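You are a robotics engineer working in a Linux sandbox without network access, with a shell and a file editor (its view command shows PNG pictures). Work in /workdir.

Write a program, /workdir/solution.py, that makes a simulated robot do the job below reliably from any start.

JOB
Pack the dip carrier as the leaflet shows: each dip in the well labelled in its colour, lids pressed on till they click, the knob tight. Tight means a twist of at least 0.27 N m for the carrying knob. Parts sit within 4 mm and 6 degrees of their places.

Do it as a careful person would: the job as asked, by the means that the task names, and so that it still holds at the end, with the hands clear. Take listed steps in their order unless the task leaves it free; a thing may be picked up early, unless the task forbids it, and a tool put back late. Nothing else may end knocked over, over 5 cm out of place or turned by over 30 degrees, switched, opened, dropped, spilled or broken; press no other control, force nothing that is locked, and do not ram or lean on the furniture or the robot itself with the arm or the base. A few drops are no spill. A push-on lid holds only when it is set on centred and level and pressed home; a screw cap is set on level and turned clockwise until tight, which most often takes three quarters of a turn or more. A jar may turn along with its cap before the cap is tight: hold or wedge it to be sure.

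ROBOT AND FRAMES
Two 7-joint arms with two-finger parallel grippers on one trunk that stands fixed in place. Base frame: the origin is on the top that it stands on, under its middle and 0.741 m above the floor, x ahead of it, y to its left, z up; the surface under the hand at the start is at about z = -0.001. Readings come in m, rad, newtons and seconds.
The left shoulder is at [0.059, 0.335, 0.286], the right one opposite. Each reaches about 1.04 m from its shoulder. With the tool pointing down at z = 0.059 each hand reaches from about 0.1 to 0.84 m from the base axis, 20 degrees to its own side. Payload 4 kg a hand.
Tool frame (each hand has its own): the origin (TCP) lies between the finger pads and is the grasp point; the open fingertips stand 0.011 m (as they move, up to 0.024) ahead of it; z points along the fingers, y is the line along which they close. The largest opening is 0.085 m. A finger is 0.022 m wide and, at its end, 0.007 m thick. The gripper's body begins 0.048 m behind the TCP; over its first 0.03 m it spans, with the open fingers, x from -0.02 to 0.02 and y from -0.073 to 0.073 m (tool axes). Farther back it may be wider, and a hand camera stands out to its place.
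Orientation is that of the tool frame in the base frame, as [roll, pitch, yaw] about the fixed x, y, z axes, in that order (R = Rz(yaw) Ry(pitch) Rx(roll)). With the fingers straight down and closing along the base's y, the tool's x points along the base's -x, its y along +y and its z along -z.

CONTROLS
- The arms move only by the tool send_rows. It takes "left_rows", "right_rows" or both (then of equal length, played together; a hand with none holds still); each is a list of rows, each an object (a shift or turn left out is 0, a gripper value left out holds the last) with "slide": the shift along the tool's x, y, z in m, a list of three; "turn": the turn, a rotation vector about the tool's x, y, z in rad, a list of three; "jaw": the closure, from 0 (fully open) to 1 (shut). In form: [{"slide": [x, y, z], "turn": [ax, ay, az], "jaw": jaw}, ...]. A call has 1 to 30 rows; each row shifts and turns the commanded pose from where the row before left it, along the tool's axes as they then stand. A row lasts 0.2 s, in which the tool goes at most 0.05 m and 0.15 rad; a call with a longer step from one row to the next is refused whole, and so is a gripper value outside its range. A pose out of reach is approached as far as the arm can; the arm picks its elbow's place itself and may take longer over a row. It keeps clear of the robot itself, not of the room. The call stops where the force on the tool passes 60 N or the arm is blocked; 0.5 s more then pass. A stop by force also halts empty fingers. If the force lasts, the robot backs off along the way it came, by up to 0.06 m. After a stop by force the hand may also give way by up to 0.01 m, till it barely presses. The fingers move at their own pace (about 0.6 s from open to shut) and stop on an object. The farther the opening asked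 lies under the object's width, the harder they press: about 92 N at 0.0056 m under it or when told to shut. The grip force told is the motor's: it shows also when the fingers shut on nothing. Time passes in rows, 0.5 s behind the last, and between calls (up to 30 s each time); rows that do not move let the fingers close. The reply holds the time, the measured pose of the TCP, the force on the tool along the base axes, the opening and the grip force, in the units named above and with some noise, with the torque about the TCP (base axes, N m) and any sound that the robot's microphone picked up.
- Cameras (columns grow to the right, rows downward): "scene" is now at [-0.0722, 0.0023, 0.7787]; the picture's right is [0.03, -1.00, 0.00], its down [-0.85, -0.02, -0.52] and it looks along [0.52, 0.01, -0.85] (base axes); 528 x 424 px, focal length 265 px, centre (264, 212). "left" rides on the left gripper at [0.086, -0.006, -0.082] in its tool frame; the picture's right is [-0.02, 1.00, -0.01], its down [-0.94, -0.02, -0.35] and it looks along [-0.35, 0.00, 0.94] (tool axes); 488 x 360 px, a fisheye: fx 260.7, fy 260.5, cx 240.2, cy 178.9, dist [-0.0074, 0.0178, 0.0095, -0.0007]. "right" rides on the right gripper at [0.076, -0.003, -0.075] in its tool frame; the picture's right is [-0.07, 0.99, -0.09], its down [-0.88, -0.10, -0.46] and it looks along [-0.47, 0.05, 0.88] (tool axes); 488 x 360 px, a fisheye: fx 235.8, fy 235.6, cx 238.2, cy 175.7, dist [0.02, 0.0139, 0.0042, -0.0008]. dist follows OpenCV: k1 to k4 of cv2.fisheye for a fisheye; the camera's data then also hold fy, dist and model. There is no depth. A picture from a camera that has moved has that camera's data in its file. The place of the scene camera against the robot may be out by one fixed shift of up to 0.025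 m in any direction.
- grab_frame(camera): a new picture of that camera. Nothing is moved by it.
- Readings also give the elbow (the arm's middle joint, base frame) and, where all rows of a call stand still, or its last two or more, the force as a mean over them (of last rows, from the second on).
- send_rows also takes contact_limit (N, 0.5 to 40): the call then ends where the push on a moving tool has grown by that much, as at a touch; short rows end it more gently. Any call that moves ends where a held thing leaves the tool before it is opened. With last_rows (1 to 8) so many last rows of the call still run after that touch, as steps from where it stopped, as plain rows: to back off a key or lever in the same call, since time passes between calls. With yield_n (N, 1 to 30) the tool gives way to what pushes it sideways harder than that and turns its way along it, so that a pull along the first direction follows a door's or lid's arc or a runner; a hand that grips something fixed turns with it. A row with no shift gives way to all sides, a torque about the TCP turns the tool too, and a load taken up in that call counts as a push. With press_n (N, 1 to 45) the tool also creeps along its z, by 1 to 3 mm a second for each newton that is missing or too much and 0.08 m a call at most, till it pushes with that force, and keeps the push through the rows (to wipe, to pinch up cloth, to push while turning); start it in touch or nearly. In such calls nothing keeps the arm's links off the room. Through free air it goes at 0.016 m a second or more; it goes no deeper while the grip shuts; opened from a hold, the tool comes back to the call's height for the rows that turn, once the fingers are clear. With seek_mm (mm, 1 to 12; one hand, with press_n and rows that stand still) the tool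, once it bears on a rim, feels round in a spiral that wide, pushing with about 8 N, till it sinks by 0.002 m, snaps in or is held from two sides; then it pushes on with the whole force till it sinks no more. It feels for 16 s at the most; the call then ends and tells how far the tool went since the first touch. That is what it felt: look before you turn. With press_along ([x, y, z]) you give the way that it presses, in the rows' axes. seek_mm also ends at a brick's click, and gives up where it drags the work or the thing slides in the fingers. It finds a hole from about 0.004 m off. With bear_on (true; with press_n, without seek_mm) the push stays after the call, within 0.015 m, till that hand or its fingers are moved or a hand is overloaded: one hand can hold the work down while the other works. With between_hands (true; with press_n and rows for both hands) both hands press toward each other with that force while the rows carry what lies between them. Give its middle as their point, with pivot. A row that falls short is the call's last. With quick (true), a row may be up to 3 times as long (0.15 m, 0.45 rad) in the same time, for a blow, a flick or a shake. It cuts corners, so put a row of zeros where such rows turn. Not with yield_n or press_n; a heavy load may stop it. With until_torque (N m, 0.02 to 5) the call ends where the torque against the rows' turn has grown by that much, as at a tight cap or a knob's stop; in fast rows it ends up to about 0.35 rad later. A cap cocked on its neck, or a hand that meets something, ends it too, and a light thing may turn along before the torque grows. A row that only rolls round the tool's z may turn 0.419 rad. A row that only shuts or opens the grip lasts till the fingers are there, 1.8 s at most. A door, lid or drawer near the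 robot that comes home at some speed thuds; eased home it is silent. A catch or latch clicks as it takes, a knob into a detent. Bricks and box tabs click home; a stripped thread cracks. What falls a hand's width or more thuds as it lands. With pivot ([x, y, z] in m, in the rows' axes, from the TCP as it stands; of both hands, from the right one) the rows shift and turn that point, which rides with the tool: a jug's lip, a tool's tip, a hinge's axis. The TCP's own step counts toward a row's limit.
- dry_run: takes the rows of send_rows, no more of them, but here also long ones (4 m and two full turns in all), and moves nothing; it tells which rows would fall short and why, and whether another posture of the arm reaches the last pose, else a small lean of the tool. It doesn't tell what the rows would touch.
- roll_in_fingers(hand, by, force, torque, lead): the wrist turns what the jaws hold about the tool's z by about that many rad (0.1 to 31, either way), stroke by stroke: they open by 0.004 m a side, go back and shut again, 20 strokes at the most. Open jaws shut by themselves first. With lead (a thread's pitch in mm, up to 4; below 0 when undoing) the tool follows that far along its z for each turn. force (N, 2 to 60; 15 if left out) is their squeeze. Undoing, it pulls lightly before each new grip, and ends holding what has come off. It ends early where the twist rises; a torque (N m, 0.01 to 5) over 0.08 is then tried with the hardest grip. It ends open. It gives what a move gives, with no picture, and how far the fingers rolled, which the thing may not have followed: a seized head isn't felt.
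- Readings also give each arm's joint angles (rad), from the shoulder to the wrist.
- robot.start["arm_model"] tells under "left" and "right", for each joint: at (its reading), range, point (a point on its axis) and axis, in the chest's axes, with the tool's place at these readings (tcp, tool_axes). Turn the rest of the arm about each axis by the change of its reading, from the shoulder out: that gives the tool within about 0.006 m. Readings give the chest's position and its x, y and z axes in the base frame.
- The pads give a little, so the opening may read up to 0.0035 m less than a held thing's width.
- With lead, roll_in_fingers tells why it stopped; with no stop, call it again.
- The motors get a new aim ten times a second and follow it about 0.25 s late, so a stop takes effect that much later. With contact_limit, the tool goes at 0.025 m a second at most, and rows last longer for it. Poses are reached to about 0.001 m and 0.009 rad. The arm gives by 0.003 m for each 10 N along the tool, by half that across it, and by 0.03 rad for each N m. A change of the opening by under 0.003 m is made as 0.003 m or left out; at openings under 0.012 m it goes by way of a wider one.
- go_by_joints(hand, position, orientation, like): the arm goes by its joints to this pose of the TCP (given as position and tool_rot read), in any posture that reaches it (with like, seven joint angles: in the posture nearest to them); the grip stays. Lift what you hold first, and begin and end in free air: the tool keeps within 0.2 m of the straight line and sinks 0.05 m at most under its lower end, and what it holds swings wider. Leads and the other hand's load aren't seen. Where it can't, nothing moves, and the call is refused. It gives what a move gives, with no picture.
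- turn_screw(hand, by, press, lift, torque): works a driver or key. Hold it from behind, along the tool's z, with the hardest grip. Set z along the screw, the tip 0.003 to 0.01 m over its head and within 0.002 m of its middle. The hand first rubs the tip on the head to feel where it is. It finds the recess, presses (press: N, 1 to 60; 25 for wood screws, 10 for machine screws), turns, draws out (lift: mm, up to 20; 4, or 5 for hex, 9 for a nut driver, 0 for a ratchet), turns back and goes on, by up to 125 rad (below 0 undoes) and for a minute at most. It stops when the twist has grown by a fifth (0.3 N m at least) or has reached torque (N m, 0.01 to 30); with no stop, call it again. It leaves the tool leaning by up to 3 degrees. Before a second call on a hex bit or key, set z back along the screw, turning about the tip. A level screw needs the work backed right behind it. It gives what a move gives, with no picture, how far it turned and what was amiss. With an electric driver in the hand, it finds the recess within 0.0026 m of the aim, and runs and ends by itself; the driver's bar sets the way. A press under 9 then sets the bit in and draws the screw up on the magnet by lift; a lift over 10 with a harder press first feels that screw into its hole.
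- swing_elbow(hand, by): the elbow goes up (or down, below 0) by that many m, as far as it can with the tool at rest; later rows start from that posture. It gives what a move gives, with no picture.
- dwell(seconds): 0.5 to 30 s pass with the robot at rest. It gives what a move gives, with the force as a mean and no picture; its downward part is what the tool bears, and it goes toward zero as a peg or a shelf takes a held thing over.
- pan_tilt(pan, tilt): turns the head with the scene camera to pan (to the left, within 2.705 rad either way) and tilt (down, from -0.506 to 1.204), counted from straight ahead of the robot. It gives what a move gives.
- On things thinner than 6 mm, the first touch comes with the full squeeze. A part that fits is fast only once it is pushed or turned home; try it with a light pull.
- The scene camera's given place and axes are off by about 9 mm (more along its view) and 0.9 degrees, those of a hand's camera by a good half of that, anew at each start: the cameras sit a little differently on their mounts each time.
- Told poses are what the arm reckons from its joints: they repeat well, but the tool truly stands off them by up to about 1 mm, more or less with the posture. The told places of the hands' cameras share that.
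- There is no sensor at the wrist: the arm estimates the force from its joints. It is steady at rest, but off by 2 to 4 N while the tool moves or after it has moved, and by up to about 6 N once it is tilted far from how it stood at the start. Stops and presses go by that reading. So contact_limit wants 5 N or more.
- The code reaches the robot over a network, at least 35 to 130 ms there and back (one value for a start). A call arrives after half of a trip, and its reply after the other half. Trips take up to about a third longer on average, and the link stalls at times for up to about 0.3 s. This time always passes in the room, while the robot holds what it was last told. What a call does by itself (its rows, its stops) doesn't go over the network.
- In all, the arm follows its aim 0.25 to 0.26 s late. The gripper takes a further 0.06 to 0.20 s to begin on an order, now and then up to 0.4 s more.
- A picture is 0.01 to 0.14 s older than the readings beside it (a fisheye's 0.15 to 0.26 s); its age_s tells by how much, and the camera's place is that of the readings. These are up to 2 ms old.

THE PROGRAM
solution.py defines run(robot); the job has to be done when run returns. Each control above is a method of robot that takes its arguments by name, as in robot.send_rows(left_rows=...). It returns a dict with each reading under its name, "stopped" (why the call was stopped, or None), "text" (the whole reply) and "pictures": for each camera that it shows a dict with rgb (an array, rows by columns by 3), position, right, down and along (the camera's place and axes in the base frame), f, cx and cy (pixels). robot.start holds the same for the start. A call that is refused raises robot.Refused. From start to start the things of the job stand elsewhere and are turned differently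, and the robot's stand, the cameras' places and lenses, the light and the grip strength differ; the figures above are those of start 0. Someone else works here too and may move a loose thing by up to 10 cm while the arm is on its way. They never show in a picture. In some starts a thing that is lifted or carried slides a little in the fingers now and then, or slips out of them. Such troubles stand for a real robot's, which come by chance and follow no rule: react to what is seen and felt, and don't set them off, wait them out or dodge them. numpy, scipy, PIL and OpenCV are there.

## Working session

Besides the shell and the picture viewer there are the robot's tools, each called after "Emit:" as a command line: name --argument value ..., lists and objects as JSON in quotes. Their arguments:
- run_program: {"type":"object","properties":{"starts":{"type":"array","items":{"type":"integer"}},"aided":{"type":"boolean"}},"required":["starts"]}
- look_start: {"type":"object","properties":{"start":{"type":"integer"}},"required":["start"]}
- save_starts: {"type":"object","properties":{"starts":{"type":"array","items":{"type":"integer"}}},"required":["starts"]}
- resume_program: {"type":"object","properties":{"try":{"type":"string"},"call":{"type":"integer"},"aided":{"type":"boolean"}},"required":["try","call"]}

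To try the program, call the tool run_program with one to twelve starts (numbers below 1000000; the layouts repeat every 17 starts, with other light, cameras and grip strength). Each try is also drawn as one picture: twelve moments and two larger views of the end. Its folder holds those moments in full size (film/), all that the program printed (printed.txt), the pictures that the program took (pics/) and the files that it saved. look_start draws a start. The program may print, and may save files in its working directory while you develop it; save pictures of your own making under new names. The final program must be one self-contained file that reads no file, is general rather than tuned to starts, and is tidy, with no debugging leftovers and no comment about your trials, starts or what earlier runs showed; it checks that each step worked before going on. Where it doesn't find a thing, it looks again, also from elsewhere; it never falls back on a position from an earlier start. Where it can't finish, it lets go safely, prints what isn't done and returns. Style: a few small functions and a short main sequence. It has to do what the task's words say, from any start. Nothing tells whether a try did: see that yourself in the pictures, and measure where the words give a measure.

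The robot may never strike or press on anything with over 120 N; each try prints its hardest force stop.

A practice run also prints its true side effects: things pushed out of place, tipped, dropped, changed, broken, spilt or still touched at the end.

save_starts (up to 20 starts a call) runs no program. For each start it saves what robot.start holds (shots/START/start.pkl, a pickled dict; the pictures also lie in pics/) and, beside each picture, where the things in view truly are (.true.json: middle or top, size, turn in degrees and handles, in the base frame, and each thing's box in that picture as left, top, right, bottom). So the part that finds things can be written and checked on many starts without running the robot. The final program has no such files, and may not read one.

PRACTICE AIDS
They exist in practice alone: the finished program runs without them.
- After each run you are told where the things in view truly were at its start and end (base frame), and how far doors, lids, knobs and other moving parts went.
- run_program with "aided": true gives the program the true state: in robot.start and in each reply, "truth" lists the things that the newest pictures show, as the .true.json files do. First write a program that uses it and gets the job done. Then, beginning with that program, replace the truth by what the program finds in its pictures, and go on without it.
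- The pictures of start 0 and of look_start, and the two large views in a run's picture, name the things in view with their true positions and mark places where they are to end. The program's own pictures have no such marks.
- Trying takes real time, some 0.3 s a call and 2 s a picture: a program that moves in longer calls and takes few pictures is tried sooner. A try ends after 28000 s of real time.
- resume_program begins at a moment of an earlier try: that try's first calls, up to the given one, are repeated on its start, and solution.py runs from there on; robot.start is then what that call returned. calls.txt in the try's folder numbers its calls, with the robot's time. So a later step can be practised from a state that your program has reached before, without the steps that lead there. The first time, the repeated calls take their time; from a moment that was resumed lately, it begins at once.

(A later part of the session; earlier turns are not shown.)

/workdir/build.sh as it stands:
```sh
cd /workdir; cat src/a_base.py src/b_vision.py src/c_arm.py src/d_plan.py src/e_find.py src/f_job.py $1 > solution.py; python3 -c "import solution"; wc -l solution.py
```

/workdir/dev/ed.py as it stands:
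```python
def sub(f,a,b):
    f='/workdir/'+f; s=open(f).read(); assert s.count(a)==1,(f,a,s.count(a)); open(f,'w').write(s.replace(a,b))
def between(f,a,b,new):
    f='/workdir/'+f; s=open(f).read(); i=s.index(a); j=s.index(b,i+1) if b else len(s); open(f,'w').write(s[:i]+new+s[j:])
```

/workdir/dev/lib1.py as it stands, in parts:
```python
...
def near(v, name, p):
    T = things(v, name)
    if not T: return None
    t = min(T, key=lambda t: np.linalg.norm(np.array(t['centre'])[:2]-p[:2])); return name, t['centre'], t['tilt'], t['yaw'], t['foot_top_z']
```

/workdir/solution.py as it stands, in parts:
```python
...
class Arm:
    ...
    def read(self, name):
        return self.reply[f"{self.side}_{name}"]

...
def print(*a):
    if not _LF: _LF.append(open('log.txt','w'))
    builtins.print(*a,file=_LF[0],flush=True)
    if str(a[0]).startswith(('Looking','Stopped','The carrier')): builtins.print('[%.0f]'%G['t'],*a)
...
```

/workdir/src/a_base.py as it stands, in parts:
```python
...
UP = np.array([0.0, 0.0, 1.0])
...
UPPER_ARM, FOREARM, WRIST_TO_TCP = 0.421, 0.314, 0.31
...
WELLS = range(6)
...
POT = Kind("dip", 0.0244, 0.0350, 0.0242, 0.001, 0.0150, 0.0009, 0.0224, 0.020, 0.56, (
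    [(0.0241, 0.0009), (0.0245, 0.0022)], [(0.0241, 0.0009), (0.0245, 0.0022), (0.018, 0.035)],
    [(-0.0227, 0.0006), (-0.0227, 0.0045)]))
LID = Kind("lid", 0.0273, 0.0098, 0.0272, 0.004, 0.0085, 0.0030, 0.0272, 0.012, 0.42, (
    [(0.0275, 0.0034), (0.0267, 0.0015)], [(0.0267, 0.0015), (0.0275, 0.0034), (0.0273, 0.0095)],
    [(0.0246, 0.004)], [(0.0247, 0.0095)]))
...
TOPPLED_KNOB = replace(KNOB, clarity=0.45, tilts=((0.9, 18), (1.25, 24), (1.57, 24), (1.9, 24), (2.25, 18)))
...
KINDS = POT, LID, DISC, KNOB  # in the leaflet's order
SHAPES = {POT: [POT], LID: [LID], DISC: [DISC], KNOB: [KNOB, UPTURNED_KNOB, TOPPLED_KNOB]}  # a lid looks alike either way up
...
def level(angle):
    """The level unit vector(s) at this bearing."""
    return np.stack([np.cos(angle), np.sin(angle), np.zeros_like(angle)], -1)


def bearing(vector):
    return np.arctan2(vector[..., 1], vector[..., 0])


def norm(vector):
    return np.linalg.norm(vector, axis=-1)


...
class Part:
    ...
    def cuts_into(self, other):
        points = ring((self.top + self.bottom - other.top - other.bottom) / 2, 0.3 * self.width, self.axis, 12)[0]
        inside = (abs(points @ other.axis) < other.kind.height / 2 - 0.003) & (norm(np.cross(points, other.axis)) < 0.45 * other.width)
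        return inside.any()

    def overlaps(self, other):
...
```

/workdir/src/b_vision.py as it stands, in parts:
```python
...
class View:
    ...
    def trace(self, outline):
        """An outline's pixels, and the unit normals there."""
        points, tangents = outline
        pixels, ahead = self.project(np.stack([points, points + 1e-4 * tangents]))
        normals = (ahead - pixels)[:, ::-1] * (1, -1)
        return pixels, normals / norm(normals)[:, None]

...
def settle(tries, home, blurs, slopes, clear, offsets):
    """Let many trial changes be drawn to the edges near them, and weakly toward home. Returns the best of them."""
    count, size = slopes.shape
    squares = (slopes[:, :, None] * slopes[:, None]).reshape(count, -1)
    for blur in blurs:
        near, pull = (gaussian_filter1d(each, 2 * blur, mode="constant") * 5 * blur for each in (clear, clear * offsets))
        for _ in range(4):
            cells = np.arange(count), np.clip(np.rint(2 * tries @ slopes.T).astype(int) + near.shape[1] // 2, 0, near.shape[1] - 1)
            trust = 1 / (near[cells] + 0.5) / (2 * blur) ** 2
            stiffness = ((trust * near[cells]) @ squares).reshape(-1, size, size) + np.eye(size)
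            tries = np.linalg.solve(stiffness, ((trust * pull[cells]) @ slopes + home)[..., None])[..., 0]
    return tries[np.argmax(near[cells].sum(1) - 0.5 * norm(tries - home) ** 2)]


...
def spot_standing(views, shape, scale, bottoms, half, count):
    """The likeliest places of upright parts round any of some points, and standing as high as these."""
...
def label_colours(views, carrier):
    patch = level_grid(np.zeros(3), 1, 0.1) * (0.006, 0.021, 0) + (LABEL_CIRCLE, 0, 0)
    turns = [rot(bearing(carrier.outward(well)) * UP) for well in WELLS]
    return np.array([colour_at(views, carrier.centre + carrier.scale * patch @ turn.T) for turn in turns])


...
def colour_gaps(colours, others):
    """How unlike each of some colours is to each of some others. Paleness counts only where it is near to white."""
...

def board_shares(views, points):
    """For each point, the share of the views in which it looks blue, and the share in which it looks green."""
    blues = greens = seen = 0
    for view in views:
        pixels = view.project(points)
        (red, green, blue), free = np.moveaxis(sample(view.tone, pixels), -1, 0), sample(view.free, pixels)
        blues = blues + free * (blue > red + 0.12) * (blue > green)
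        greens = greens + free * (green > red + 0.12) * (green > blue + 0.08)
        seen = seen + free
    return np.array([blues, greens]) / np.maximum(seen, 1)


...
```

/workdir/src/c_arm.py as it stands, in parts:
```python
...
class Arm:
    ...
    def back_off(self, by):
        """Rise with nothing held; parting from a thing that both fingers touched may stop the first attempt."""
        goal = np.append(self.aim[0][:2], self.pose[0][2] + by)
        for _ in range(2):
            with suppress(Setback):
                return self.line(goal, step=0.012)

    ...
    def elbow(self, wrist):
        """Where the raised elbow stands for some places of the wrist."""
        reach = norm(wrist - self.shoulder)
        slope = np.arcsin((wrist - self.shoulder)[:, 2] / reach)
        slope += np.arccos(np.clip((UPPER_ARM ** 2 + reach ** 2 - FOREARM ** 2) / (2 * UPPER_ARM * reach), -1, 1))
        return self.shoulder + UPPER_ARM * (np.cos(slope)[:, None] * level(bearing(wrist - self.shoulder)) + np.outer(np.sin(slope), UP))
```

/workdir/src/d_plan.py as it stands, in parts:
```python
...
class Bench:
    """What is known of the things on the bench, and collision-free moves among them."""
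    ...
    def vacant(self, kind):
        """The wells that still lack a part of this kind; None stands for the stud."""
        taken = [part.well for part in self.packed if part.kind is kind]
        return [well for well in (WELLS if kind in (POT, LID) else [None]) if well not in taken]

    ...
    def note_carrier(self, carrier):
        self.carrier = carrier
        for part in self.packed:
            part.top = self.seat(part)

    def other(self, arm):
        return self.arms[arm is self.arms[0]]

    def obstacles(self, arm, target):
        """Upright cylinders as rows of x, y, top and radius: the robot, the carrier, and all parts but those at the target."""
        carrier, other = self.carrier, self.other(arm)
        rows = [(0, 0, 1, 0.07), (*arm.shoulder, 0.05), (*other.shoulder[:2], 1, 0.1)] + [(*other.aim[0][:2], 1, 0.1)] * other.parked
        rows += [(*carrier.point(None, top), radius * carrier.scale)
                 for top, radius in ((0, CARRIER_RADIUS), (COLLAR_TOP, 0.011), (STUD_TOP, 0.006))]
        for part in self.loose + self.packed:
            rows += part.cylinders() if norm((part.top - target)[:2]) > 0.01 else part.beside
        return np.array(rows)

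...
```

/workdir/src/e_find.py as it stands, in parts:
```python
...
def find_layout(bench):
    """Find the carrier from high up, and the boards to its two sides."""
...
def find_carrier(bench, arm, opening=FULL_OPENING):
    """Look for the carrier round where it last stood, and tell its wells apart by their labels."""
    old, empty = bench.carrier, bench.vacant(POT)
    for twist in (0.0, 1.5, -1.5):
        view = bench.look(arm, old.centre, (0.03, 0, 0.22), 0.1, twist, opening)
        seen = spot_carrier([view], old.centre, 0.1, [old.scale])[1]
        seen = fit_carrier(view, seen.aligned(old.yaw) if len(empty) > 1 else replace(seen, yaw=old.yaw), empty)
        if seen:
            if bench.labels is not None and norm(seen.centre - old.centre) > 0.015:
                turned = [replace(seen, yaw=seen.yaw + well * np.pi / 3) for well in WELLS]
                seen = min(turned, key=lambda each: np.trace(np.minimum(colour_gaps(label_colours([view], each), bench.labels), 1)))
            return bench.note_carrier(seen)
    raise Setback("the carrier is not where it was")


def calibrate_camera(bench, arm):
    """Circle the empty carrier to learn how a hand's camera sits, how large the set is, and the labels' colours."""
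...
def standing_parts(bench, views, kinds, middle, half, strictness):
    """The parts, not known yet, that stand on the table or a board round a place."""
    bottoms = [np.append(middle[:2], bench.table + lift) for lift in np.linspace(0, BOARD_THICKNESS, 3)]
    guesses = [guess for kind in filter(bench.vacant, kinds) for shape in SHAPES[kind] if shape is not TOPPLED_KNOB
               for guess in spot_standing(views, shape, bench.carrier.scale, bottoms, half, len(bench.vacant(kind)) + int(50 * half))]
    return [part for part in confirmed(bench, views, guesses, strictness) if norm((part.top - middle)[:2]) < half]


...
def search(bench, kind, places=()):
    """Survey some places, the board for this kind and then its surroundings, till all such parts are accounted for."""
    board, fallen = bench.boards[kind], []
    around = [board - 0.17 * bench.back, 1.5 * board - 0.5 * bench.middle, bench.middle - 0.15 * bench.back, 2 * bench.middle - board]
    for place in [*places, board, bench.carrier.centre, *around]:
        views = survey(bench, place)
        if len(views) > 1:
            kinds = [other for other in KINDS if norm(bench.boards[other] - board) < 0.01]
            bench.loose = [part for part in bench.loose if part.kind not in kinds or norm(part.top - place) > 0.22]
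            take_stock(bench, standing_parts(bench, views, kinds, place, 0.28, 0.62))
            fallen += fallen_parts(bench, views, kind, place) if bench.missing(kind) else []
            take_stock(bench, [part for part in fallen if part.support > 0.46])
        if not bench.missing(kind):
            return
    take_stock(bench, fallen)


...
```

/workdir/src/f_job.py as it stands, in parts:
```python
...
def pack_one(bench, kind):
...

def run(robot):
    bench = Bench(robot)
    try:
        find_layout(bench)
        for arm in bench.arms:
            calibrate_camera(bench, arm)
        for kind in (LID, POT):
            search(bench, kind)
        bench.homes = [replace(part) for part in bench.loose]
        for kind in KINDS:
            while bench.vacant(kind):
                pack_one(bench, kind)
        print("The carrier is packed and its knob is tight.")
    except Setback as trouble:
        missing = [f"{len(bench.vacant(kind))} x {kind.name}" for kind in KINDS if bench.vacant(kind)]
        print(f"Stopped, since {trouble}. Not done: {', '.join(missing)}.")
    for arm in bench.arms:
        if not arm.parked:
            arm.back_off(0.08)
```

Emit:
resume_program --try "042_start37" --call 572 --aided true

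```text
start 37: the program ran to its end; ended at 1460 s after 236 calls; force stops 0; side effects: none; picture: runs/043_start37/film.png
truly, at the start (base frame, m): dip carrier middle [0.347, 0.028, 0.029], turned -86.0 degrees; barbecue dip middle [0.196, 0.414, 0.018], turned 4.0 degrees; garlic dip middle [0.415, 0.388, 0.018], turned 89.0 degrees; chili dip middle [0.254, 0.239, 0.018], turned 54.0 degrees; mustard dip middle [0.2, 0.301, 0.018], turned 146.0 degrees; herb dip middle [0.321, 0.223, 0.018], turned 103.0 degrees; curry dip middle [0.31, 0.317, 0.018], turned -47.0 degrees; keeper disc middle [0.408, 0.264, 0.008], turned -127.0 degrees; dip lid middle [0.48, -0.305, 0.005], turned 138.0 degrees; dip lid middle [0.461, -0.198, 0.005], turned 110.0 degrees; dip lid middle [0.29, -0.385, 0.005], turned 15.0 degrees; dip lid middle [0.367, -0.201, 0.005], turned 16.0 degrees; dip lid middle [0.337, -0.299, 0.005], turned -45.0 degrees; dip lid middle [0.437, -0.372, 0.005], turned -7.0 degrees; carrying knob middle [0.257, -0.223, 0.02], turned 139.0 degrees; dip lid board middle [0.386, -0.269, -0.005], turned -83.0 degrees
truly, at the end (base frame, m): dip carrier middle [0.347, 0.027, 0.029], turned -87.0 degrees; barbecue dip middle [0.276, 0.024, 0.014], turned -131.0 degrees; garlic dip middle [0.314, -0.037, 0.014], turned 19.0 degrees; chili dip middle [0.386, -0.032, 0.014], turned 38.0 degrees; mustard dip middle [0.418, 0.031, 0.014], turned 92.0 degrees; herb dip middle [0.38, 0.092, 0.014], turned 65.0 degrees; curry dip middle [0.308, 0.088, 0.014], turned -85.0 degrees; keeper disc middle [0.347, 0.028, 0.045], turned -172.0 degrees; dip lid middle [0.308, 0.088, 0.031], turned -177.0 degrees; dip lid middle [0.418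, 0.031, 0.031], turned 110.0 degrees; dip lid middle [0.276, 0.024, 0.031], turned 134.0 degrees; dip lid middle [0.386, -0.032, 0.031], turned 39.0 degrees; dip lid middle [0.314, -0.037, 0.031], turned -64.0 degrees; dip lid middle [0.38, 0.092, 0.031], turned -16.0 degrees; carrying knob middle [0.347, 0.027, 0.073], turned 140.0 degrees; dip leaflet middle [0.609, 0.051, 0.123], turned -84.0 degrees
[1019] Looking again, since turn_down doubted on purpose.
[1290] Looking again, since is_tight doubted on purpose.
[1458] Stopped, since all is packed. Not done: .
```

```bash
cd /workdir && cat runs/043_start37/log.txt | cut -c1-200
```

```text
[931 c586 v2] knob well None right [ 0.2576 -0.2232  0.0401] tilt 0.0 lean -0.1 cost 0.9 ledge 0 carryin err [ 0.6 -0.2  0.2] tilt 0
     grip -0.2 mm 18.4 N
     inhand [-0.2  0.4  0.4] deg [-0.   0.6  0. ] before: err [-0.4 -0.6 -0.6] tilt 0 after: err [-0.  -0.9 -1. ] tilt 0
[978 c614] braced left [-1.1, 3.9, 24.3] short 10.5
[994 c622 v6] knob well None right [0.3483 0.0277 0.0991] tilt 0.0 lean 0.0 cost 0.0 ledge 0 carryin err [ 0.3 -0.3  0.1] tilt 0
Looking again, since turn_down doubted on purpose.
carrier Carrier(centre=array([0.3486, 0.0278, 0.0094]), yaw=np.float64(0.0379587773048657), scale=np.float64(1.0184973960474155))
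survey v12 [0.356 0.021] []
   fallen [(('kno', 347, 27, 98, 0.63, 0), 'err [-0.4 -0.4 -0.1] tilt 0')]
     seated True contact -1.1 [-1.2 -0.3 -1.3] 0.5 carryin err [-0.4 -0.4 -0.1] tilt 0
     seated True contact -1.1 [-1.1 -0.1 -2.2] 0.0 carryin err [-0.6 -0.3 -1. ] tilt 0
[1122 c670] braced left [-0.5, 5.1, 25.8] short 11.1
[1140 c679 v16] knob well None right [0.3485 0.0278 0.0985] tilt 0.0 lean 0.0 cost 0.0 ledge 0 carryin err [ 0.5  0.8 -0.5] tilt 0
Looking again, since is_tight doubted on purpose.
carrier Carrier(centre=array([0.3483, 0.0278, 0.0092]), yaw=np.float64(0.0379587773048657), scale=np.float64(1.0184973960474155))
survey v22 [0.356 0.021] []
   fallen [(('kno', 347, 27, 92, 0.62, 0), 'err [-0.1  0.5 -0.7] tilt 0')]
     seated True contact -1.1 [-0.7 -0.3 -7.8] 0.8 carryin err [-0.1  0.5 -0.7] tilt 0
     seated True contact -1.1 [-0.7 -0.4 -8.1] 0.0 carryin err [-0.4  0.4 -1. ] tilt 0
[1390 c765] braced left [1.9, 4.3, 23.0] short 11.4
[1408 c774 v26] knob well None right [0.3482 0.0276 0.0926] tilt 0.0 lean 0.0 cost 0.0 ledge 0 carryin err [ 0.2  0.6 -0.4] tilt 0
     wring 0.52 [0.6, 0.85] ('rel', 131.0, 'carrier', -86.0, [0.348, 0.027])
     wring 0.92 [1.19] ('rel', 133.0, 'carrier', -87.0, [0.347, 0.027])
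Stopped, since all is packed. Not done: .
cpu 114 elbow aside/back/j3 [0.4945 0.0402 0.836 ] resets 21
```

```bash
cd /workdir && sh build.sh && python3 - <<'EOF'
import ast,re,collections
s=open('solution.py').read(); t=ast.parse(s)
cnt=collections.Counter(re.findall(r'[A-Za-z_]\w*',s))
names=set()
for n in ast.walk(t):
    if isinstance(n,(ast.FunctionDef,ast.ClassDef)): names.add(n.name)
    elif isinstance(n,ast.Name) and isinstance(n.ctx,ast.Store): names.add(n.id)
    elif isinstance(n,ast.alias): names.add(n.asname or n.name)
    elif isinstance(n,ast.Attribute) and isinstance(n.ctx,ast.Store): names.add(n.attr)
print('once:',[n for n in names if cnt[n]<2])
for f in ast.walk(t):
    if isinstance(f,ast.FunctionDef):
        loads={n.id for n in ast.walk(f) if isinstance(n,ast.Name) and isinstance(n.ctx,ast.Load)}
        stores={n.id for n in ast.walk(f) if isinstance(n,ast.Name) and isinstance(n.ctx,ast.Store)}|{a.arg for a in f.args.args}
        u=[x for x in stores-loads if x not in('_','self')]
        L=f.end_lineno-f.lineno+1
        if u or L>22: print(f.name,u,L)
for i,l in enumerate(s.splitlines(),1):
    if len(l)>130: print(i,len(l),l.strip()[:70])
EOF
grep -h "Looking" runs/02*/log.txt runs/02*/printed.txt 2>/dev/null | sed 's/^\[[0-9]*\] //; s/row [0-9]*/row N/' | cut -c1-110 | sort | uniq -c | sort -rn | head -20
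```

```text
1405 solution.py
once: ['run']
move_to_seat [] 24
turn_down [] 26
161 135 inside = (abs(points @ other.axis) < other.kind.height / 2 - 0.003) & 
371 131 cells = np.arange(count), np.clip(np.rint(2 * tries @ slopes.T).astype
729 137 return self.shoulder + UPPER_ARM * (np.cos(slope)[:, None] * level(bea
803 133 rows = [(0, 0, 1, 0.07), (*arm.shoulder, 0.05), (*other.shoulder[:2], 
911 132 seen = min(turned, key=lambda each: np.trace(np.minimum(colour_gaps(la
945 134 for guess in spot_standing(views, shape, bench.carrier.scale, bottoms,
983 134 around = [board - 0.17 * bench.back, 1.5 * board - 0.5 * bench.middle,
     24 Looking again, since the lid does not go down on its seat.
     20 Looking again, since parts have been moved.
     10 Looking again, since no loose dip is to be seen.
      8 Looking again, since stopped in row N (right hand): the held thing left the tool; the commanded pose is now th
      4 Looking again, since the dip is not where it was.
      4 Looking again, since a lid did not click.
      2 Looking again, since the lid is not where it was.
      2 Looking again, since the lid is not seen on its seat.
      2 Looking again, since the knob is not where it was.
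      2 Looking again, since the fingers closed on no lid.
      2 Looking again, since the fingers closed on no dip.
      2 Looking again, since the dip is not seen on its seat.
      2 Looking again, since the dip for this lid cannot be made out.
      2 Looking again, since stopped in row N (left hand): the held thing left the tool; the commanded pose is now the
```

```bash
cd /workdir && python3 - <<'EOF'
exec(open('/workdir/dev/ed.py').read())
sub('src/a_base.py','''        inside = (abs(points @ other.axis) < other.kind.height / 2 - 0.003) & (norm(np.cross(points, other.axis)) < 0.45 * other.width)
        return inside.any()
''','''        along, aside = abs(points @ other.axis), norm(np.cross(points, other.axis))
        return any((along < other.kind.height / 2 - 0.003) & (aside < 0.45 * other.width))
''')
sub('src/b_vision.py','''            cells = np.arange(count), np.clip(np.rint(2 * tries @ slopes.T).astype(int) + near.shape[1] // 2, 0, near.shape[1] - 1)
''','''            cells = np.arange(count), np.clip(np.rint(2 * tries @ slopes.T).astype(int) + span // 2, 0, span - 1)
''')
sub('src/b_vision.py','''    count, size = slopes.shape
''','''    (count, size), span = slopes.shape, clear.shape[1]
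''')
sub('src/c_arm.py','''        return self.shoulder + UPPER_ARM * (np.cos(slope)[:, None] * level(bearing(wrist - self.shoulder)) + np.outer(np.sin(slope), UP))
''','''        outward = level(bearing(wrist - self.shoulder))
        return self.shoulder + UPPER_ARM * (np.cos(slope)[:, None] * outward + np.outer(np.sin(slope), UP))
''')
sub('src/d_plan.py','''        rows = [(0, 0, 1, 0.07), (*arm.shoulder, 0.05), (*other.shoulder[:2], 1, 0.1)] + [(*other.aim[0][:2], 1, 0.1)] * other.parked
''','''        rows = [(0, 0, 1, 0.07), (*arm.shoulder, 0.05), (*other.shoulder[:2], 1, 0.1)]
        rows += [(*other.aim[0][:2], 1, 0.1)] if other.parked else []
''')
sub('src/e_find.py','''        if seen:
            if bench.labels is not None and norm(seen.centre - old.centre) > 0.015:
                turned = [replace(seen, yaw=seen.yaw + well * np.pi / 3) for well in WELLS]
                seen = min(turned, key=lambda each: np.trace(np.minimum(colour_gaps(label_colours([view], each), bench.labels), 1)))
            return bench.note_carrier(seen)
''','''        if seen:
            moved = bench.labels is not None and norm(seen.centre - old.centre) > 0.015
            return bench.note_carrier(match_labels(view, seen, bench.labels) if moved else seen)
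''')
sub('src/b_vision.py','''def board_shares(''','''def match_labels(view, carrier, labels):
    """The same carrier with its wells counted so that their labels have these colours."""
    turned = [replace(carrier, yaw=carrier.yaw + well * np.pi / 3) for well in WELLS]
    return min(turned, key=lambda each: np.trace(np.minimum(colour_gaps(label_colours([view], each), labels), 1)))


def board_shares(''')
sub('src/e_find.py','''    guesses = [guess for kind in filter(bench.vacant, kinds) for shape in SHAPES[kind] if shape is not TOPPLED_KNOB
               for guess in spot_standing(views, shape, bench.carrier.scale, bottoms, half, len(bench.vacant(kind)) + int(50 * half))]
''','''    scale, spare = bench.carrier.scale, int(50 * half)
    guesses = [guess for kind in filter(bench.vacant, kinds) for shape in SHAPES[kind] if shape is not TOPPLED_KNOB
               for guess in spot_standing(views, shape, scale, bottoms, half, len(bench.vacant(kind)) + spare)]
''')
sub('src/e_find.py','''    board, fallen = bench.boards[kind], []
    around = [board - 0.17 * bench.back, 1.5 * board - 0.5 * bench.middle, bench.middle - 0.15 * bench.back, 2 * bench.middle - board]
''','''    board, middle, fallen = bench.boards[kind], bench.middle, []
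    around = [board - 0.17 * bench.back, 1.5 * board - 0.5 * middle, middle - 0.15 * bench.back, 2 * middle - board]
''')
between('src/f_job.py','def run(robot):',None,'''def get_bearings(bench):
    """Find the carrier, calibrate both cameras on it, and find the parts on the two boards."""
    find_layout(bench)
    for arm in bench.arms:
        calibrate_camera(bench, arm)
    for kind in (LID, POT):
        search(bench, kind)
    bench.homes = [replace(part) for part in bench.loose]


def run(robot):
    bench = Bench(robot)
    try:
        get_bearings(bench)
        for kind in KINDS:
            while bench.vacant(kind):
                pack_one(bench, kind)
        print("The carrier is packed and its knob is tight.")
    except Setback as trouble:
        missing = [f"{len(bench.vacant(kind))} x {kind.name}" for kind in KINDS if bench.vacant(kind)]
        print(f"Stopped, since {trouble}. Not done: {', '.join(missing)}.")
    for arm in bench.arms:
        if not arm.parked:
            arm.back_off(0.08)
''')
EOF
sh build.sh; cat dev/t24.py | head -40; grep -n "spy\|truth\|pickle\|open(" solution.py
```

```text
1417 solution.py
exec(open('/workdir/dev/off2.py').read())
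def tl(p): return np.degrees(np.arccos(min(1,p.axis[2])))
for d in sorted(glob.glob('/workdir/runs/02[68]_*')):
    R=Run(os.path.basename(d)); D=R.D; B=Bench.__new__(Bench); B.packed=[]; B.loose=[]; msg=[]
    for V,kinds in zip(R.groups('survey',4)[:2],([LID,KNOB],[POT,DISC])):
        B.carrier=V[0].carrier; mid=np.mean([v.d['p']+v.d['R']@[-0.02,y,0.22] for v,y in zip(V,(.09,-.09,-.09,.09))],0)
        P=standing_parts(B,V,kinds,mid,0.28,0.62); take_stock(B,P)
        msg+=[len(P),[(p.kind.name,round(float(p.support),2),round(float(norm(err(p,V))*1e3)),p in B.loose) for p in P if norm(err(p,V))>0.005],'min %.2f'%min(p.support for p in P if norm(err(p,V))<0.005)]
    print(R.name,[B.missing(k) for k in KINDS],*msg)
    for i in range(len(D)-2):
        if D[i]['tag'].startswith('inspect') and D[i+1]['tag'].startswith('inspect') and D[i+2]['tag'].startswith('reach_round'):
            V=[R.v(i+k) for k in range(3)]; p,A=D[i+2]['p'],D[i+2]['R']; aim=p+A@[0,0,0.015]-0.045*UP
            g=replace(min(B.loose,key=lambda q:norm(q.top-aim)))
            if norm(g.top-aim)>0.015: continue
            t=min(truths(V,g.kind),key=lambda t:norm(t['centre']-aim)); row=[]
            for n in (2,3):
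                try: remeasure(g,V[:n]); row+=[tl(g),norm(err(g,V))*1e3]
                except Setback: row+=[99,99]
            if abs(row[0]-t['tilt'])>4 or abs(row[2]-t['tilt'])>4 or row[3]>2.6: print('    ',i,g.kind.name,t['tilt'],np.round(row,1))
```

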